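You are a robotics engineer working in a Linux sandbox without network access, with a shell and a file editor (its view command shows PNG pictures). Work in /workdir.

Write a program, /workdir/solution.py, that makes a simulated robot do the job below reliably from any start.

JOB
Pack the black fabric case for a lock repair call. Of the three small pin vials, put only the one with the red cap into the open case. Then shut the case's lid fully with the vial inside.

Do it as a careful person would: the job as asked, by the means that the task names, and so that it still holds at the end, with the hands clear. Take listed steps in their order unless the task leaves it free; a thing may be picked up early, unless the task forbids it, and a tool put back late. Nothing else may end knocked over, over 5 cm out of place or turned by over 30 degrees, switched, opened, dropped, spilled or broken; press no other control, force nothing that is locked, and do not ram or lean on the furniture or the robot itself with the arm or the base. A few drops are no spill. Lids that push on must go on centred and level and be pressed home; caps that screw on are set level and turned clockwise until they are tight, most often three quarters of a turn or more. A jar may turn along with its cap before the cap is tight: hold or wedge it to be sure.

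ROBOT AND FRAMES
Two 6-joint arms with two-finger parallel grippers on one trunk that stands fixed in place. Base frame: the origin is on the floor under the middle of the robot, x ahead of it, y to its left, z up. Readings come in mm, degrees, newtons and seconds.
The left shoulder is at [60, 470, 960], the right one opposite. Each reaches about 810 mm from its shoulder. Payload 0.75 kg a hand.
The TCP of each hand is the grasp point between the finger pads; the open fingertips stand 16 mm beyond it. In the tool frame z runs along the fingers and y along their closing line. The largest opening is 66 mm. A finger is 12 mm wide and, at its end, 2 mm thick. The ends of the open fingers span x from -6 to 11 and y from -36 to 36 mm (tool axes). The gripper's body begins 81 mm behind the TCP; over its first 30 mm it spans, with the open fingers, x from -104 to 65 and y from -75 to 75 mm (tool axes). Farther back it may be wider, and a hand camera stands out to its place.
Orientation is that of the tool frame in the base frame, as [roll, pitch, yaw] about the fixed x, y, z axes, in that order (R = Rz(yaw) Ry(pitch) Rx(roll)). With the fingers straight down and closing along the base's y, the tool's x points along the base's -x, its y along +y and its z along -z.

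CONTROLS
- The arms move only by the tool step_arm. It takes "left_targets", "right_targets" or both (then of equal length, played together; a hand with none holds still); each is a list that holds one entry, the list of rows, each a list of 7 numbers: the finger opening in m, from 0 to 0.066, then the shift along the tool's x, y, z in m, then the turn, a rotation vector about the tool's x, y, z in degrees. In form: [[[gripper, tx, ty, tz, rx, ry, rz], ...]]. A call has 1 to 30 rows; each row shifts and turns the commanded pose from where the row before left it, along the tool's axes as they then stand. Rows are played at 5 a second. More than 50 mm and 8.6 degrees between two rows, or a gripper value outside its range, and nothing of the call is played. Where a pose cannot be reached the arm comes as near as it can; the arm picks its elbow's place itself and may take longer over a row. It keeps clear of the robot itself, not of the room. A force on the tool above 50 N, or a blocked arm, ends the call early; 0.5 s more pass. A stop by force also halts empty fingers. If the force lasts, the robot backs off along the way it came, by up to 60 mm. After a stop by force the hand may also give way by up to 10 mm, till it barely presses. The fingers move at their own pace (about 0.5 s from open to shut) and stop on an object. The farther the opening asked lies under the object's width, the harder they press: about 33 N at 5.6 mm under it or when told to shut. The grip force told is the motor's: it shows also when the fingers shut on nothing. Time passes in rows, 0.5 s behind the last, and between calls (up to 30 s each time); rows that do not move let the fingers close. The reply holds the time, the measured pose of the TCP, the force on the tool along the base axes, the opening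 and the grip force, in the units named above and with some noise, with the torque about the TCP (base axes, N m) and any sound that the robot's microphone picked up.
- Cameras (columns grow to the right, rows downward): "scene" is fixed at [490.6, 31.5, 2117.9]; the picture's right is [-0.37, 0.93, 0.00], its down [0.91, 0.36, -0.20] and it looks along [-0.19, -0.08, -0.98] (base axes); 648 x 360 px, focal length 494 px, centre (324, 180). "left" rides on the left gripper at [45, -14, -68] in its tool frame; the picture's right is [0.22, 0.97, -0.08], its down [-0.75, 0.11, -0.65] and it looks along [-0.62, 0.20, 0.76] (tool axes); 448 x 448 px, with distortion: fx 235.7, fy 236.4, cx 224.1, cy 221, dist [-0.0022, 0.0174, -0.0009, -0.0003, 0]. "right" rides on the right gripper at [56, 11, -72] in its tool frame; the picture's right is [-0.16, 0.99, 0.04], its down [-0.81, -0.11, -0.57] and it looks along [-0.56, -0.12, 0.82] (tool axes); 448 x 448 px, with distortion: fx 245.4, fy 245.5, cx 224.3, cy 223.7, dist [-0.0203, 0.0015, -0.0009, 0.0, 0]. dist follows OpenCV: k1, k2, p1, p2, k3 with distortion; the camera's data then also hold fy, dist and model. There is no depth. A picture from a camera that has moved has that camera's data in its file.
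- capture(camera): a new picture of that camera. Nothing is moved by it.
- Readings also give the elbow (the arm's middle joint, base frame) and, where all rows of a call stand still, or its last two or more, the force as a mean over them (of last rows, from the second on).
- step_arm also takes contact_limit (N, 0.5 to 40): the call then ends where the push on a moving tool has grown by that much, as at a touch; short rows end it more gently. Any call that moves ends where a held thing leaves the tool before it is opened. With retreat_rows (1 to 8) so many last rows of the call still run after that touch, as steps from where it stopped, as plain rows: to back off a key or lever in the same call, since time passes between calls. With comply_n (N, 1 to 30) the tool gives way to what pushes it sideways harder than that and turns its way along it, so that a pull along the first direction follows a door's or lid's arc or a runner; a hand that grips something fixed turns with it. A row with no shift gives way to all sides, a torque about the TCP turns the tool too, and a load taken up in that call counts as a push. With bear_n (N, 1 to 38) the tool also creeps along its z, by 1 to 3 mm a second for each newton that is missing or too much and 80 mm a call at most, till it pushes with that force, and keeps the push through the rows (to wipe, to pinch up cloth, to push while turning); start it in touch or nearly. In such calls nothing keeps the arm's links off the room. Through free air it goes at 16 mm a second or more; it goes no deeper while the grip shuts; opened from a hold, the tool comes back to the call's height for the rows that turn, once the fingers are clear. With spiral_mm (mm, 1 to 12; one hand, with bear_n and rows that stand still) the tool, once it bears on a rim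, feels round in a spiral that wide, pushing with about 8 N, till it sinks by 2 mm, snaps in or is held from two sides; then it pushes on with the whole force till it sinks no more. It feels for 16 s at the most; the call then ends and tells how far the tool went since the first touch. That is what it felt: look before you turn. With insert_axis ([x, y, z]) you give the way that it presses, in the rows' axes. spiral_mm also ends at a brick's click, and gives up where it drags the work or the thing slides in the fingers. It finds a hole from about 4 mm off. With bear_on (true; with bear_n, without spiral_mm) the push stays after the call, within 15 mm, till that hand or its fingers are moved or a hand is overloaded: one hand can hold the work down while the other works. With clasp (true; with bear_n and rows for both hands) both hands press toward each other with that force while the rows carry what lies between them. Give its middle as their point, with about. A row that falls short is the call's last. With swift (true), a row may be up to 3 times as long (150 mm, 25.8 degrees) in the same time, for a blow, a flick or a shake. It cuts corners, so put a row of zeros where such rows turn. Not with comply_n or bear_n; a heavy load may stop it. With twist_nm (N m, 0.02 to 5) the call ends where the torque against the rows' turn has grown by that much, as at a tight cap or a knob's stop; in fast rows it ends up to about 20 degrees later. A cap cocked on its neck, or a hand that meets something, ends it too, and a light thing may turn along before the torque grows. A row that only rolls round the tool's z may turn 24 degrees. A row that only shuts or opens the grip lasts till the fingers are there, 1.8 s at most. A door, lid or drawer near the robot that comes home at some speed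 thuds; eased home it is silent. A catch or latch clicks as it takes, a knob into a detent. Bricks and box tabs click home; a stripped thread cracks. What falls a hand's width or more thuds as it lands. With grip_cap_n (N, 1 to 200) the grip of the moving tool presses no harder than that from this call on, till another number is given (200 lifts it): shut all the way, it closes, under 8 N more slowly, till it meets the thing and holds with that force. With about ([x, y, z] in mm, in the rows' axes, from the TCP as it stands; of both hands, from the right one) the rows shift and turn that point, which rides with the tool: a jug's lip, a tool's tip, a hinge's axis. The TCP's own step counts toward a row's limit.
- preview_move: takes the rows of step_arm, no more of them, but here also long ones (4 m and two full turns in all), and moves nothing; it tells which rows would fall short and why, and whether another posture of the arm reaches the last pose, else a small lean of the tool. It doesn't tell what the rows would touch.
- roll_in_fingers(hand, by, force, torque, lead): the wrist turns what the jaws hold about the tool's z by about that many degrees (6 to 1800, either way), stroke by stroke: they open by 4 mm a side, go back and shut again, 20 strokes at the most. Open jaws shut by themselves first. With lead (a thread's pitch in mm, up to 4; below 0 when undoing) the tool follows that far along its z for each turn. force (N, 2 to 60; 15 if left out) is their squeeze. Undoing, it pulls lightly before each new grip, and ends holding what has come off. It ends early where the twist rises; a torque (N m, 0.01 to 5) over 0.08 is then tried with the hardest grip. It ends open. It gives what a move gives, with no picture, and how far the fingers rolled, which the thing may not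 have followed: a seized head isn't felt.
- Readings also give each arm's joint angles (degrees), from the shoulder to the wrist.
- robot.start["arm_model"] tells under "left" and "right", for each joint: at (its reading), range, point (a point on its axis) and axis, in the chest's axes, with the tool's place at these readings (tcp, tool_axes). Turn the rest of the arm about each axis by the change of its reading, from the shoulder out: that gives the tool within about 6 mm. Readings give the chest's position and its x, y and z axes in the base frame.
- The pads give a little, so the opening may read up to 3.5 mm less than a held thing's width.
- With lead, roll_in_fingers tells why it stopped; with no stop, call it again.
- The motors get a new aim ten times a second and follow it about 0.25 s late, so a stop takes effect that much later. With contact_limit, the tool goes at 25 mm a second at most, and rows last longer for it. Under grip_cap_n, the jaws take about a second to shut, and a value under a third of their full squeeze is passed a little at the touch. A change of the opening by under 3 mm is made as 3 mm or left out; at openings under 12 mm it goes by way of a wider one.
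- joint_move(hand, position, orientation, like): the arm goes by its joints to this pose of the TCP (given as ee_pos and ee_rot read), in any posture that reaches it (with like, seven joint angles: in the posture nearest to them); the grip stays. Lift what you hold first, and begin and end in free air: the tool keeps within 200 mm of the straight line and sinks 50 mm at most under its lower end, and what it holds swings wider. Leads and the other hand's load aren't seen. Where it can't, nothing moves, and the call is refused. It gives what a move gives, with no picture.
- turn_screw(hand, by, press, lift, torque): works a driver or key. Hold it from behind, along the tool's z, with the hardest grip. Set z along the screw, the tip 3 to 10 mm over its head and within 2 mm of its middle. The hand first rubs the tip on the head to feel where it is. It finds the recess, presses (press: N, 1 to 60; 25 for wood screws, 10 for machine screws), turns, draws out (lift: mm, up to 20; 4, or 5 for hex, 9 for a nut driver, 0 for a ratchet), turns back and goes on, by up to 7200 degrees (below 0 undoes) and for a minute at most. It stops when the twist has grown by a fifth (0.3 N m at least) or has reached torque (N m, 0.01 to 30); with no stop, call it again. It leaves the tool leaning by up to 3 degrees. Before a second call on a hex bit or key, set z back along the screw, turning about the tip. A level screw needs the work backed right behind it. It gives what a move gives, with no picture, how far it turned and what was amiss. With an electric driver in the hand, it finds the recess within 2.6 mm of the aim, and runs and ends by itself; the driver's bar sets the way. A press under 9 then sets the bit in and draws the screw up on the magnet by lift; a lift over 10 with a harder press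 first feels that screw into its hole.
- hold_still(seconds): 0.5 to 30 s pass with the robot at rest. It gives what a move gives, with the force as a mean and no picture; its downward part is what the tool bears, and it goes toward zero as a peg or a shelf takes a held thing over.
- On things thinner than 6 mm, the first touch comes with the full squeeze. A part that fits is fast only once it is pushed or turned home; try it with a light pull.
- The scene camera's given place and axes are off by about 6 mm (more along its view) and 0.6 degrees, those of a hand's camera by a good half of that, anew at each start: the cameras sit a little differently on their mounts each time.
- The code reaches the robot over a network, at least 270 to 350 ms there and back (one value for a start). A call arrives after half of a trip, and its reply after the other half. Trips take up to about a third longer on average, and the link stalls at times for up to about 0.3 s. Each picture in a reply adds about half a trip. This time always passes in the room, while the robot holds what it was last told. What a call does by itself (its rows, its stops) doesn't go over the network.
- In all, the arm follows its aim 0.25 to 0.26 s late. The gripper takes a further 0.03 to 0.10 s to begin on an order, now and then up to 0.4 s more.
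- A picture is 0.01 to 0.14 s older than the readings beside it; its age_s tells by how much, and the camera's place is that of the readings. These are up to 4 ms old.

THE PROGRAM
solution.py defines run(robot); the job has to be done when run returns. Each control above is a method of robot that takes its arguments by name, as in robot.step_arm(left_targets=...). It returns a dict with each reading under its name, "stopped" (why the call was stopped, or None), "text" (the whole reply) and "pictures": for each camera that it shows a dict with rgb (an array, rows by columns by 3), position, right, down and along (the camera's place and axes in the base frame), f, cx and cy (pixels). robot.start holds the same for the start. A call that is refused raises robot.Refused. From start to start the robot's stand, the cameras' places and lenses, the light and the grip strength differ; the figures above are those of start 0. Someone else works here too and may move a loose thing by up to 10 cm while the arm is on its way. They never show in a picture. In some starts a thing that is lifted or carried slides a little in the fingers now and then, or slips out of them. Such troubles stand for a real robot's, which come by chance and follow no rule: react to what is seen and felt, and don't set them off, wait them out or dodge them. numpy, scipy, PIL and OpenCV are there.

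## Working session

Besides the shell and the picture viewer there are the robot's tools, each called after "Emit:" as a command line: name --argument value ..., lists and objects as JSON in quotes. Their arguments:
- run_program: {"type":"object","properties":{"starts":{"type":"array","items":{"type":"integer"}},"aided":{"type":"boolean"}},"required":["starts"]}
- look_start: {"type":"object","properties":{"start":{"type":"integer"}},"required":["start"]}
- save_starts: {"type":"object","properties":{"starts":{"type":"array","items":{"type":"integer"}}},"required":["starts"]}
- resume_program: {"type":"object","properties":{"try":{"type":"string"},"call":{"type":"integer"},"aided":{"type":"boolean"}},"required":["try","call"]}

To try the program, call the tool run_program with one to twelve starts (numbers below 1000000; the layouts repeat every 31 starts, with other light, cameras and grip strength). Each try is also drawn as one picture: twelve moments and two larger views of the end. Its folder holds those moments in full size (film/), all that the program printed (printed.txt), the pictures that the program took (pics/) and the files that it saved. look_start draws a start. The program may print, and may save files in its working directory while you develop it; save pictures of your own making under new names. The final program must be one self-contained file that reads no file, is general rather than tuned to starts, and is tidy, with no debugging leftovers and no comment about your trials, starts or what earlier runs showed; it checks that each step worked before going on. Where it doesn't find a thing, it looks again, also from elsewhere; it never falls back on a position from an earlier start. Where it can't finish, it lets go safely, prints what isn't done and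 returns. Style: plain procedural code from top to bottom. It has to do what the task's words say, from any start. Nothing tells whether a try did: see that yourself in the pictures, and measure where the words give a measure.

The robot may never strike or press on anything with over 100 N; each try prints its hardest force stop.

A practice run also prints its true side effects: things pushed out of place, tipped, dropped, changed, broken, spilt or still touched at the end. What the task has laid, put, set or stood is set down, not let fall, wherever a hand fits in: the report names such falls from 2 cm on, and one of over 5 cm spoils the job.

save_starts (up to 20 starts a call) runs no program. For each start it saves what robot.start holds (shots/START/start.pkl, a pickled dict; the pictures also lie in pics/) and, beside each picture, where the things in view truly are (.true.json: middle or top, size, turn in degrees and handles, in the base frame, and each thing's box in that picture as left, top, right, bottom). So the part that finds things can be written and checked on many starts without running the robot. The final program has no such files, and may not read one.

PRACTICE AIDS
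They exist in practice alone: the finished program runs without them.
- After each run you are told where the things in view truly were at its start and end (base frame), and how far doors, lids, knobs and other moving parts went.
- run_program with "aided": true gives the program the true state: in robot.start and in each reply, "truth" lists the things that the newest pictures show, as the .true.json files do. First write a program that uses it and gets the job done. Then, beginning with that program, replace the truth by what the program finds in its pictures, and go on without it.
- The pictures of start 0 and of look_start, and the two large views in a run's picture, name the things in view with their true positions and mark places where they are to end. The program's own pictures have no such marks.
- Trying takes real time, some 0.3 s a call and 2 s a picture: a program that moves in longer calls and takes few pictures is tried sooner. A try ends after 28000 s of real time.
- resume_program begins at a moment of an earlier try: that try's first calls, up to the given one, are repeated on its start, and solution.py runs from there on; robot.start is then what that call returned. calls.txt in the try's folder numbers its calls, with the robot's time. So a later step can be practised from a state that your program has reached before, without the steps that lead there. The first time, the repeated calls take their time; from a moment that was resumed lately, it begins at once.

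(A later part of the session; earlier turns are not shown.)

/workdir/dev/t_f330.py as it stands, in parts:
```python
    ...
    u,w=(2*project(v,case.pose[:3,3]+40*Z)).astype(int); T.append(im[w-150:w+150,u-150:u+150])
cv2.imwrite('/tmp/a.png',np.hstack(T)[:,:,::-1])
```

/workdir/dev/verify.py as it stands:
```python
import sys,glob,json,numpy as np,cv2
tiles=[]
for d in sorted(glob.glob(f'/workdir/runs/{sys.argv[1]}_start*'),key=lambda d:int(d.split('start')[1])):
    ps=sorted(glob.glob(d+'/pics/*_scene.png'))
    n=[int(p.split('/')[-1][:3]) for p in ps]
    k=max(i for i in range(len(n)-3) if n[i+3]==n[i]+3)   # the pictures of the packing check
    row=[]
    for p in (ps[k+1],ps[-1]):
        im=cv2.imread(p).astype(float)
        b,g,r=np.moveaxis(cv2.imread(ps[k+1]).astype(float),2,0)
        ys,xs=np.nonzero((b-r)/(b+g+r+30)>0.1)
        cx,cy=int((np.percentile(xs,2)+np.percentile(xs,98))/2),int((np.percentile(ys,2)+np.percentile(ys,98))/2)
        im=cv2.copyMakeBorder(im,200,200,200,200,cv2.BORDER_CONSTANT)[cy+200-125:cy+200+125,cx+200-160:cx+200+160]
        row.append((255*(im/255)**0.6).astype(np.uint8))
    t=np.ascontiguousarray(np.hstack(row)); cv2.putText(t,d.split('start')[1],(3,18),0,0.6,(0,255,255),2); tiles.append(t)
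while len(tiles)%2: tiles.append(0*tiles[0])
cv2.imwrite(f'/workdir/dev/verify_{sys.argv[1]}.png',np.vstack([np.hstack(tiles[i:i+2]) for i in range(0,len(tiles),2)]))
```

Emit:
run_program --starts '[31020,41003,52114,63225,74336,85447,96558,107669,218770,329881,430992,541003]'

```text
start 31020: the program ran to its end; ended at 147 s after 66 calls; force stops 0; side effects: none; picture: runs/045_start31020/film.png
truly, at the start (base frame, mm): pin vial middle [634.0, 207.0, 976.0], turned -38.0 degrees; programmer case top [493.0, -53.0, 978.0], turned -38.0 degrees; programmer case lid middle [589.0, 69.0, 1092.0], turned to 110.0 degrees (shut 0.0, open 110.0)
truly, at the end (base frame, mm): programmer case lid middle [485.0, -65.0, 1034.0], turned to -0.0 degrees (shut 0.0, open 110.0)
truly, parts that move: programmer case lid turns from 0 (shut) to 110 (open) degrees: 110 at the start, -0 to 110 on the way, -0 at the end; top tool cabinet drawer slides from 0 (shut) to 375 (open) mm: 0 at the start, 0 to 0 on the way, 0 at the end
The red-capped vial is in the case, and the lid has clicked shut.

start 41003: the program ran to its end; ended at 188 s after 88 calls; force stops 0; side effects: none; picture: runs/045_start41003/film.png
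truly, at the start (base frame, mm): pin vial middle [406.0, 228.0, 968.0], turned 3.0 degrees; programmer case top [473.0, -59.0, 969.0], turned 3.0 degrees; programmer case lid middle [464.0, 96.0, 1083.0], turned to 110.0 degrees (shut 0.0, open 110.0); pin vial middle [461.0, 321.0, 968.0], turned 3.0 degrees; pin vial middle [526.0, 235.0, 968.0], turned 3.0 degrees
truly, at the end (base frame, mm): programmer case lid middle [465.0, -63.0, 1025.0], turned to -0.0 degrees (shut 0.0, open 110.0); pin vial middle [461.0, 321.0, 968.0], turned 3.0 degrees; pin vial middle [526.0, 235.0, 968.0], turned 3.0 degrees
truly, parts that move: programmer case lid turns from 0 (shut) to 110 (open) degrees: 110 at the start, -0 to 110 on the way, -0 at the end; top tool cabinet drawer slides from 0 (shut) to 375 (open) mm: 0 at the start, 0 to 0 on the way, 0 at the end
The red-capped vial is in the case, and the lid has clicked shut.

start 52114: the program ran to its end; ended at 249 s after 113 calls; force stops 0; side effects: none; picture: runs/045_start52114/film.png
truly, at the start (base frame, mm): pin vial middle [418.0, 169.0, 977.0], turned 3.0 degrees; programmer case top [482.0, -98.0, 970.0], turned 3.0 degrees; programmer case lid middle [474.0, 58.0, 1084.0], turned to 110.0 degrees (shut 0.0, open 110.0); pin vial middle [473.0, 262.0, 977.0], turned 3.0 degrees; pin vial middle [538.0, 176.0, 977.0], turned 3.0 degrees
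truly, at the end (base frame, mm): programmer case lid middle [473.0, -99.0, 1026.0], turned to -0.0 degrees (shut 0.0, open 110.0); pin vial middle [473.0, 262.0, 977.0], turned 3.0 degrees; pin vial middle [538.0, 176.0, 977.0], turned 3.0 degrees; programmer case middle [473.0, -98.0, 979.0], turned 1.0 degrees
truly, parts that move: programmer case lid turns from 0 (shut) to 110 (open) degrees: 110 at the start, -0 to 110 on the way, -0 at the end; top tool cabinet drawer slides from 0 (shut) to 375 (open) mm: 0 at the start, 0 to 0 on the way, 0 at the end; second tool cabinet drawer slides from 0 (shut) to 375 (open) mm: 0 at the start, 0 to 0 on the way, 0 at the end; third tool cabinet drawer slides from 0 (shut) to 375 (open) mm: 0 at the start, 0 to 0 on the way, 0 at the end; fourth tool cabinet drawer slides from 0 (shut) to 375 (open) mm: 0 at the start, 0 to 0 on the way, 0 at the end
Setback: the hand's camera doesn't show the vial.
The red-capped vial is in the case, and the lid has clicked shut.

start 63225: the program ran to its end; ended at 188 s after 87 calls; force stops 0; side effects: none; picture: runs/045_start63225/film.png
truly, at the start (base frame, mm): pin vial middle [384.0, 183.0, 972.0], turned -5.0 degrees; programmer case top [407.0, -109.0, 974.0], turned -5.0 degrees; programmer case lid middle [421.0, 46.0, 1088.0], turned to 110.0 degrees (shut 0.0, open 110.0); pin vial middle [452.0, 267.0, 972.0], turned -5.0 degrees; pin vial middle [504.0, 172.0, 972.0], turned -5.0 degrees; programmer case middle [407.0, -109.0, 983.0], turned -5.0 degrees
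truly, at the end (base frame, mm): programmer case lid middle [395.0, -108.0, 1030.0], turned to -0.0 degrees (shut 0.0, open 110.0); pin vial middle [452.0, 267.0, 972.0], turned -5.0 degrees; pin vial middle [504.0, 172.0, 972.0], turned -5.0 degrees; programmer case middle [395.0, -107.0, 983.0], turned -5.0 degrees
truly, parts that move: programmer case lid turns from 0 (shut) to 110 (open) degrees: 110 at the start, -0 to 110 on the way, -0 at the end; top tool cabinet drawer slides from 0 (shut) to 375 (open) mm: 0 at the start, 0 to 0 on the way, 0 at the end
The red-capped vial is in the case, and the lid has clicked shut.

start 74336: the program ran to its end; ended at 196 s after 90 calls; force stops 0; side effects: none; picture: runs/045_start74336/film.png
truly, at the start (base frame, mm): pin vial middle [472.0, 134.0, 963.0], turned -6.0 degrees; programmer case top [491.0, -160.0, 963.0], turned -6.0 degrees; programmer case lid middle [508.0, -5.0, 1077.0], turned to 110.0 degrees (shut 0.0, open 110.0); pin vial middle [541.0, 217.0, 963.0], turned -6.0 degrees; programmer case middle [491.0, -160.0, 972.0], turned -6.0 degrees
truly, at the end (base frame, mm): programmer case lid middle [484.0, -169.0, 1019.0], turned to -0.0 degrees (shut 0.0, open 110.0); pin vial middle [541.0, 217.0, 963.0], turned -6.0 degrees; programmer case middle [484.0, -169.0, 972.0], turned -10.0 degrees
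truly, parts that move: programmer case lid turns from 0 (shut) to 110 (open) degrees: 110 at the start, -0 to 110 on the way, -0 at the end; top tool cabinet drawer slides from 0 (shut) to 375 (open) mm: 0 at the start, 0 to 0 on the way, 0 at the end
The red-capped vial is in the case, and the lid has clicked shut.

start 85447: the program ran to its end; ended at 202 s after 92 calls; force stops 0; side effects: none; picture: runs/045_start85447/film.png
truly, at the start (base frame, mm): pin vial middle [350.0, 212.0, 961.0], turned 0.0 degrees; programmer case top [398.0, -78.0, 962.0], turned 0.0 degrees; programmer case lid middle [399.0, 78.0, 1077.0], turned to 110.0 degrees (shut 0.0, open 110.0); pin vial middle [410.0, 301.0, 961.0], turned 0.0 degrees; pin vial middle [469.0, 211.0, 961.0], turned 0.0 degrees; programmer case middle [398.0, -78.0, 971.0], turned 0.0 degrees
truly, at the end (base frame, mm): programmer case lid middle [397.0, -77.0, 1018.0], turned to -0.0 degrees (shut 0.0, open 110.0); pin vial middle [410.0, 301.0, 961.0], turned 0.0 degrees; pin vial middle [469.0, 211.0, 961.0], turned 0.0 degrees; programmer case middle [397.0, -76.0, 971.0], turned -2.0 degrees
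truly, parts that move: programmer case lid turns from 0 (shut) to 110 (open) degrees: 110 at the start, -0 to 110 on the way, -0 at the end; top tool cabinet drawer slides from 0 (shut) to 375 (open) mm: 0 at the start, 0 to 0 on the way, 0 at the end
The red-capped vial is in the case, and the lid has clicked shut.

start 96558: the program ran to its end; ended at 222 s after 102 calls; force stops 0; side effects: none; picture: runs/045_start96558/film.png
truly, at the start (base frame, mm): pin vial middle [388.0, 274.0, 965.0], turned 2.0 degrees; programmer case top [446.0, -15.0, 966.0], turned 2.0 degrees; programmer case lid middle [442.0, 141.0, 1080.0], turned to 110.0 degrees (shut 0.0, open 110.0); pin vial middle [445.0, 365.0, 965.0], turned 2.0 degrees; pin vial middle [508.0, 277.0, 965.0], turned 2.0 degrees
truly, at the end (base frame, mm): programmer case lid middle [443.0, -26.0, 1022.0], turned to -0.0 degrees (shut 0.0, open 110.0); pin vial middle [445.0, 365.0, 965.0], turned 2.0 degrees; pin vial middle [508.0, 277.0, 965.0], turned 2.0 degrees
truly, parts that move: programmer case lid turns from 0 (shut) to 110 (open) degrees: 110 at the start, -0 to 110 on the way, -0 at the end; top tool cabinet drawer slides from 0 (shut) to 375 (open) mm: 0 at the start, 0 to 0 on the way, 0 at the end
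The red-capped vial is in the case, and the lid has clicked shut.

start 107669: the program ran to its end; ended at 181 s after 83 calls; force stops 0; side effects: none; picture: runs/045_start107669/film.png
truly, at the start (base frame, mm): pin vial middle [467.0, 158.0, 962.0], turned -2.0 degrees; programmer case top [506.0, -135.0, 964.0], turned -2.0 degrees; programmer case lid middle [512.0, 20.0, 1078.0], turned to 110.0 degrees (shut 0.0, open 110.0); pin vial middle [530.0, 246.0, 962.0], turned -2.0 degrees; programmer case middle [506.0, -135.0, 973.0], turned -2.0 degrees
truly, at the end (base frame, mm): programmer case lid middle [498.0, -138.0, 1020.0], turned to -0.0 degrees (shut 0.0, open 110.0); pin vial middle [530.0, 246.0, 962.0], turned -2.0 degrees; programmer case middle [498.0, -137.0, 973.0], turned 1.0 degrees
truly, parts that move: programmer case lid turns from 0 (shut) to 110 (open) degrees: 110 at the start, -0 to 110 on the way, -0 at the end; top tool cabinet drawer slides from 0 (shut) to 375 (open) mm: 0 at the start, 0 to 0 on the way, 0 at the end; second tool cabinet drawer slides from 0 (shut) to 375 (open) mm: 0 at the start, 0 to 0 on the way, 0 at the end; third tool cabinet drawer slides from 0 (shut) to 375 (open) mm: 0 at the start, 0 to 0 on the way, 0 at the end; fourth tool cabinet drawer slides from 0 (shut) to 375 (open) mm: 0 at the start, 0 to 0 on the way, 0 at the end
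The red-capped vial is in the case, and the lid has clicked shut.

start 218770: the program ran to its end; ended at 224 s after 106 calls; force stops 0; side effects: none; picture: runs/045_start218770/film.png
truly, at the start (base frame, mm): pin vial middle [418.0, 169.0, 977.0], turned 3.0 degrees; programmer case top [482.0, -98.0, 970.0], turned 3.0 degrees; programmer case lid middle [474.0, 58.0, 1084.0], turned to 110.0 degrees (shut 0.0, open 110.0); pin vial middle [473.0, 262.0, 977.0], turned 3.0 degrees; pin vial middle [538.0, 176.0, 977.0], turned 3.0 degrees
truly, at the end (base frame, mm): programmer case lid middle [472.0, -99.0, 1026.0], turned to -0.0 degrees (shut 0.0, open 110.0); pin vial middle [473.0, 262.0, 977.0], turned 3.0 degrees; pin vial middle [538.0, 176.0, 977.0], turned 3.0 degrees
truly, parts that move: programmer case lid turns from 0 (shut) to 110 (open) degrees: 110 at the start, -0 to 110 on the way, -0 at the end; top tool cabinet drawer slides from 0 (shut) to 375 (open) mm: 0 at the start, 0 to 0 on the way, 0 at the end
Setback: the vial is no longer where it was.
The red-capped vial is in the case, and the lid has clicked shut.

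start 329881: the program ran to its end; ended at 191 s after 90 calls; force stops 0; side effects: none; picture: runs/045_start329881/film.png
truly, at the start (base frame, mm): pin vial middle [455.0, 269.0, 972.0], turned -3.0 degrees; programmer case top [490.0, -23.0, 974.0], turned -3.0 degrees; programmer case lid middle [498.0, 124.0, 1093.0], turned to 104.7 degrees (shut 0.0, open 110.0); pin vial middle [520.0, 356.0, 972.0], turned -3.0 degrees; pin vial middle [575.0, 263.0, 972.0], turned -3.0 degrees
truly, at the end (base frame, mm): programmer case lid middle [483.0, -42.0, 1030.0], turned to -0.0 degrees (shut 0.0, open 110.0); pin vial middle [520.0, 356.0, 972.0], turned -3.0 degrees; pin vial middle [575.0, 263.0, 972.0], turned -3.0 degrees
truly, parts that move: programmer case lid turns from 0 (shut) to 110 (open) degrees: 104.7 at the start, -0 to 108.2 on the way, -0 at the end; top tool cabinet drawer slides from 0 (shut) to 375 (open) mm: 0 at the start, 0 to 0 on the way, 0 at the end
The red-capped vial is in the case, and the lid has clicked shut.

start 430992: the program ran to its end; ended at 202 s after 92 calls; force stops 0; side effects: none; picture: runs/045_start430992/film.png
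truly, at the start (base frame, mm): pin vial middle [346.0, 287.0, 971.0], turned 5.0 degrees; programmer case top [423.0, 1.0, 973.0], turned 5.0 degrees; programmer case lid middle [409.0, 156.0, 1087.0], turned to 110.0 degrees (shut 0.0, open 110.0); pin vial middle [398.0, 382.0, 971.0], turned 5.0 degrees; pin vial middle [466.0, 298.0, 971.0], turned 5.0 degrees
truly, at the end (base frame, mm): programmer case lid middle [418.0, -10.0, 1029.0], turned to -0.0 degrees (shut 0.0, open 110.0); pin vial middle [398.0, 382.0, 971.0], turned 5.0 degrees; pin vial middle [466.0, 298.0, 971.0], turned 5.0 degrees
truly, parts that move: programmer case lid turns from 0 (shut) to 110 (open) degrees: 110 at the start, -0 to 110 on the way, -0 at the end; top tool cabinet drawer slides from 0 (shut) to 375 (open) mm: 0 at the start, 0 to 0 on the way, 0 at the end
The red-capped vial is in the case, and the lid has clicked shut.

start 541003: the program ran to its end; ended at 195 s after 92 calls; force stops 0; side effects: none; picture: runs/045_start541003/film.png
truly, at the start (base frame, mm): pin vial middle [407.0, 226.0, 981.0], turned -3.0 degrees; programmer case top [441.0, -68.0, 981.0], turned -3.0 degrees; programmer case lid middle [450.0, 87.0, 1095.0], turned to 110.0 degrees (shut 0.0, open 110.0); pin vial middle [472.0, 313.0, 981.0], turned -3.0 degrees; pin vial middle [527.0, 219.0, 981.0], turned -3.0 degrees
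truly, at the end (base frame, mm): programmer case lid middle [442.0, -72.0, 1037.0], turned to -0.0 degrees (shut 0.0, open 110.0); pin vial middle [472.0, 313.0, 981.0], turned -3.0 degrees; pin vial middle [527.0, 219.0, 981.0], turned -3.0 degrees; programmer case middle [442.0, -72.0, 990.0], turned -3.0 degrees
truly, parts that move: programmer case lid turns from 0 (shut) to 110 (open) degrees: 110 at the start, -0 to 110 on the way, -0 at the end; top tool cabinet drawer slides from 0 (shut) to 375 (open) mm: 0 at the start, 0 to 0 on the way, 0 at the end; second tool cabinet drawer slides from 0 (shut) to 375 (open) mm: 0 at the start, 0 to 0 on the way, 0 at the end; third tool cabinet drawer slides from 0 (shut) to 375 (open) mm: 0 at the start, 0 to 0 on the way, 0 at the end; fourth tool cabinet drawer slides from 0 (shut) to 375 (open) mm: 0 at the start, 0 to 0 on the way, 0 at the end
The red-capped vial is in the case, and the lid has clicked shut.
```

```bash
cd /workdir && python3 dev/verify.py 045 && python3 - <<'E'
import cv2,glob,numpy as np
im=cv2.imread('dev/verify_045.png'); cv2.imwrite('dev/verify_045.png',cv2.resize(im,None,fx=.8,fy=.8,interpolation=cv2.INTER_AREA))
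rows=[]
for s in (52114,218770):
    al=sorted(glob.glob(f'runs/045_start{s}/pics/*.png')); print([p.split('/')[-1][:-4] for p in al[8:18]])
    i=[k for k,p in enumerate(al) if '012_scene' in p][0]; j=next(k for k in range(i+1,99) if 'scene' in al[k])
    T=[]
    for p in (al[i],al[i+1],al[j-1],al[j]):
        a=cv2.imread(p); a=cv2.resize(a,(a.shape[1]*230//a.shape[0],230),interpolation=cv2.INTER_AREA); a=(255*(a/255)**.7).astype(np.uint8)
        cv2.putText(a,p.split('/')[-1][:3],(3,16),0,.5,(0,255,255),1); T.append(a)
    rows.append(np.hstack(T))
cv2.imwrite('/tmp/a.png',np.vstack(rows))
E
```

```text
['012_scene', '017_left', '019_left', '025_scene', '026_scene', '027_scene', '028_scene', '032_left', '040_left', '042_left']
['012_scene', '017_left', '023_left', '028_scene', '029_scene', '030_scene', '035_left', '039_left', '049_left', '052_left']
```

View /workdir/dev/verify_045.png

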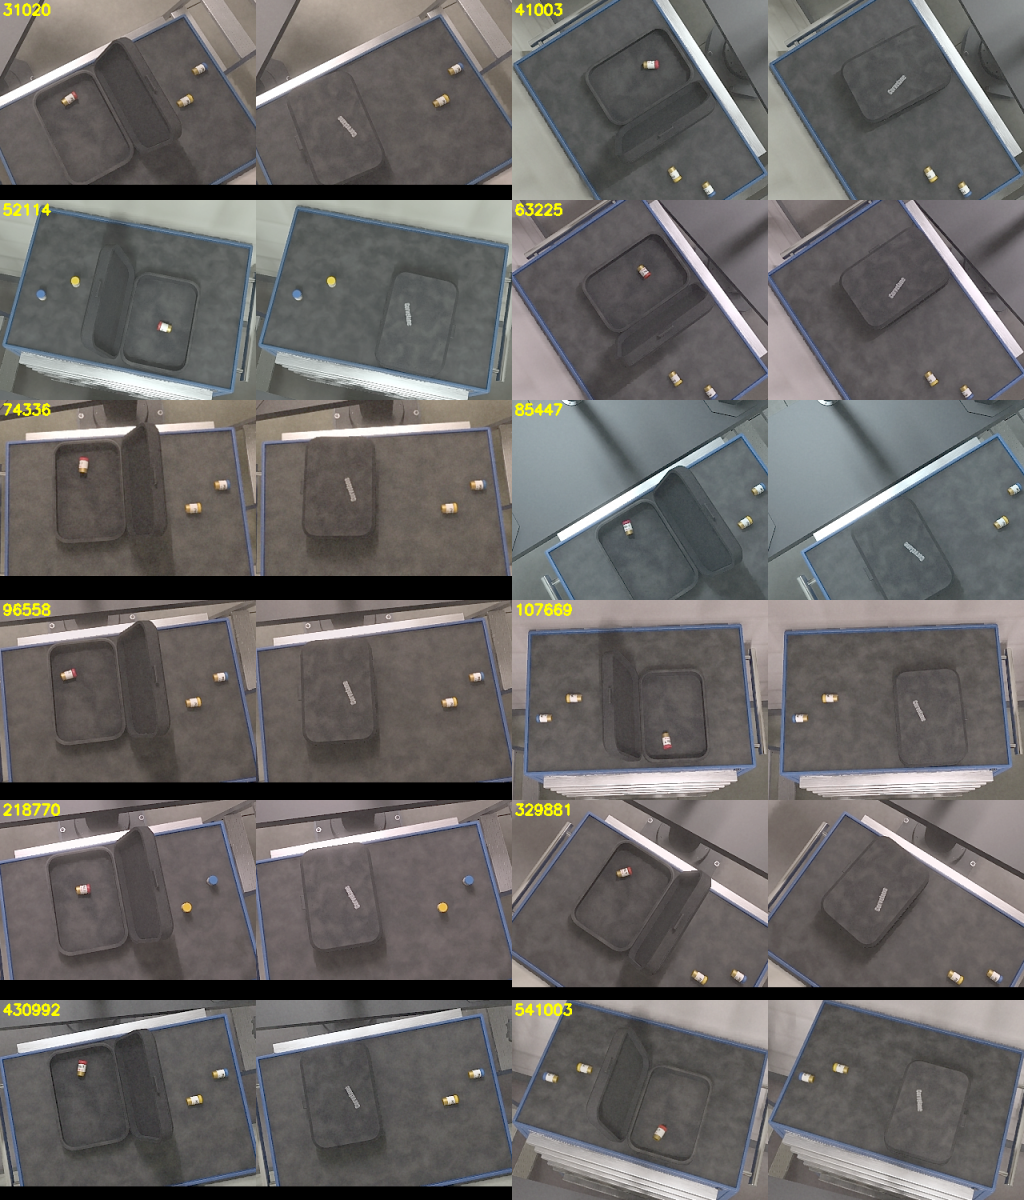

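View /tmp/a.png

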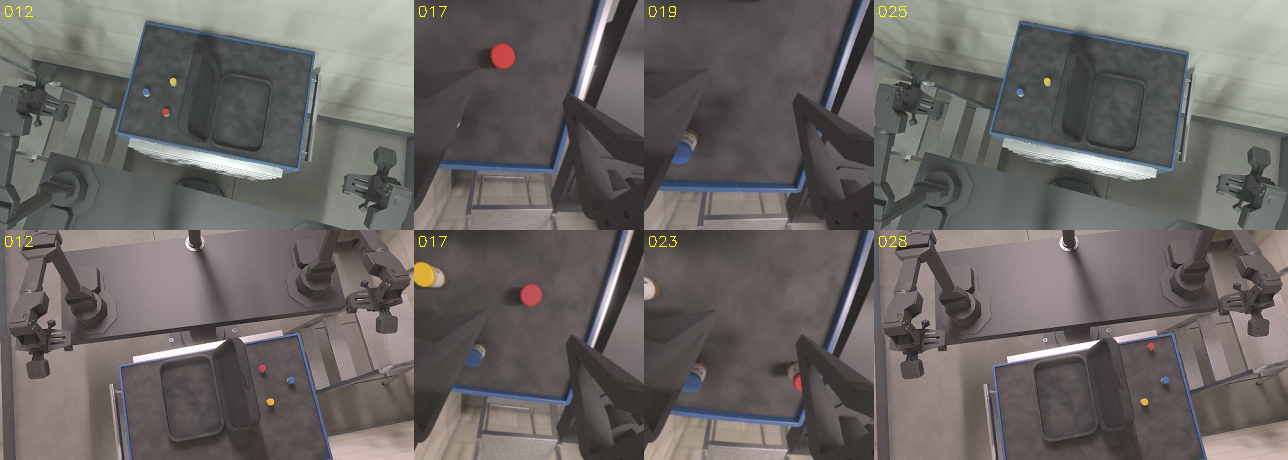

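```bash
cd /workdir && cat src/p[1-6].py | cmp - solution.py && echo "plain build"; tail -n 16 solution.py; ls -d runs/0{25,31,32,33,34,35,36,44}_* | wc -l; grep -c "slipped" runs/0{25,31,32,33,34,35,36,44,45}_*/printed.txt | grep -v ':0'; grep -l "Not done" runs/0{25,31,32,33,34,35,36,44,45}_*/printed.txt
```

```text
plain build
    return False


def run(robot):
    job = set_up(robot)
    persist(job, calibrate, 2)
    if not persist(job, pack_vial, 8):
        if not persist(job, put_back, 3) or not persist(job, check_packed, 1):
            print("Not done: the red-capped vial is not in the case, and the lid is still open.")
            return
        if not job.rested:
            print("Not done: the vial fell into the case and could not be set down anew.")
    if persist(job, shut_lid, 5):
        print("The red-capped vial is in the case, and the lid has clicked shut.")
    else:
        print("Not done: the red-capped vial is in the case, but the lid has not clicked shut.")
75
runs/032_start115/printed.txt:1
runs/032_start117/printed.txt:2
runs/035_start1001/printed.txt:1
runs/035_start12012/printed.txt:1
runs/044_start314/printed.txt:1
runs/025_start101/printed.txt
runs/035_start8008/printed.txt
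```

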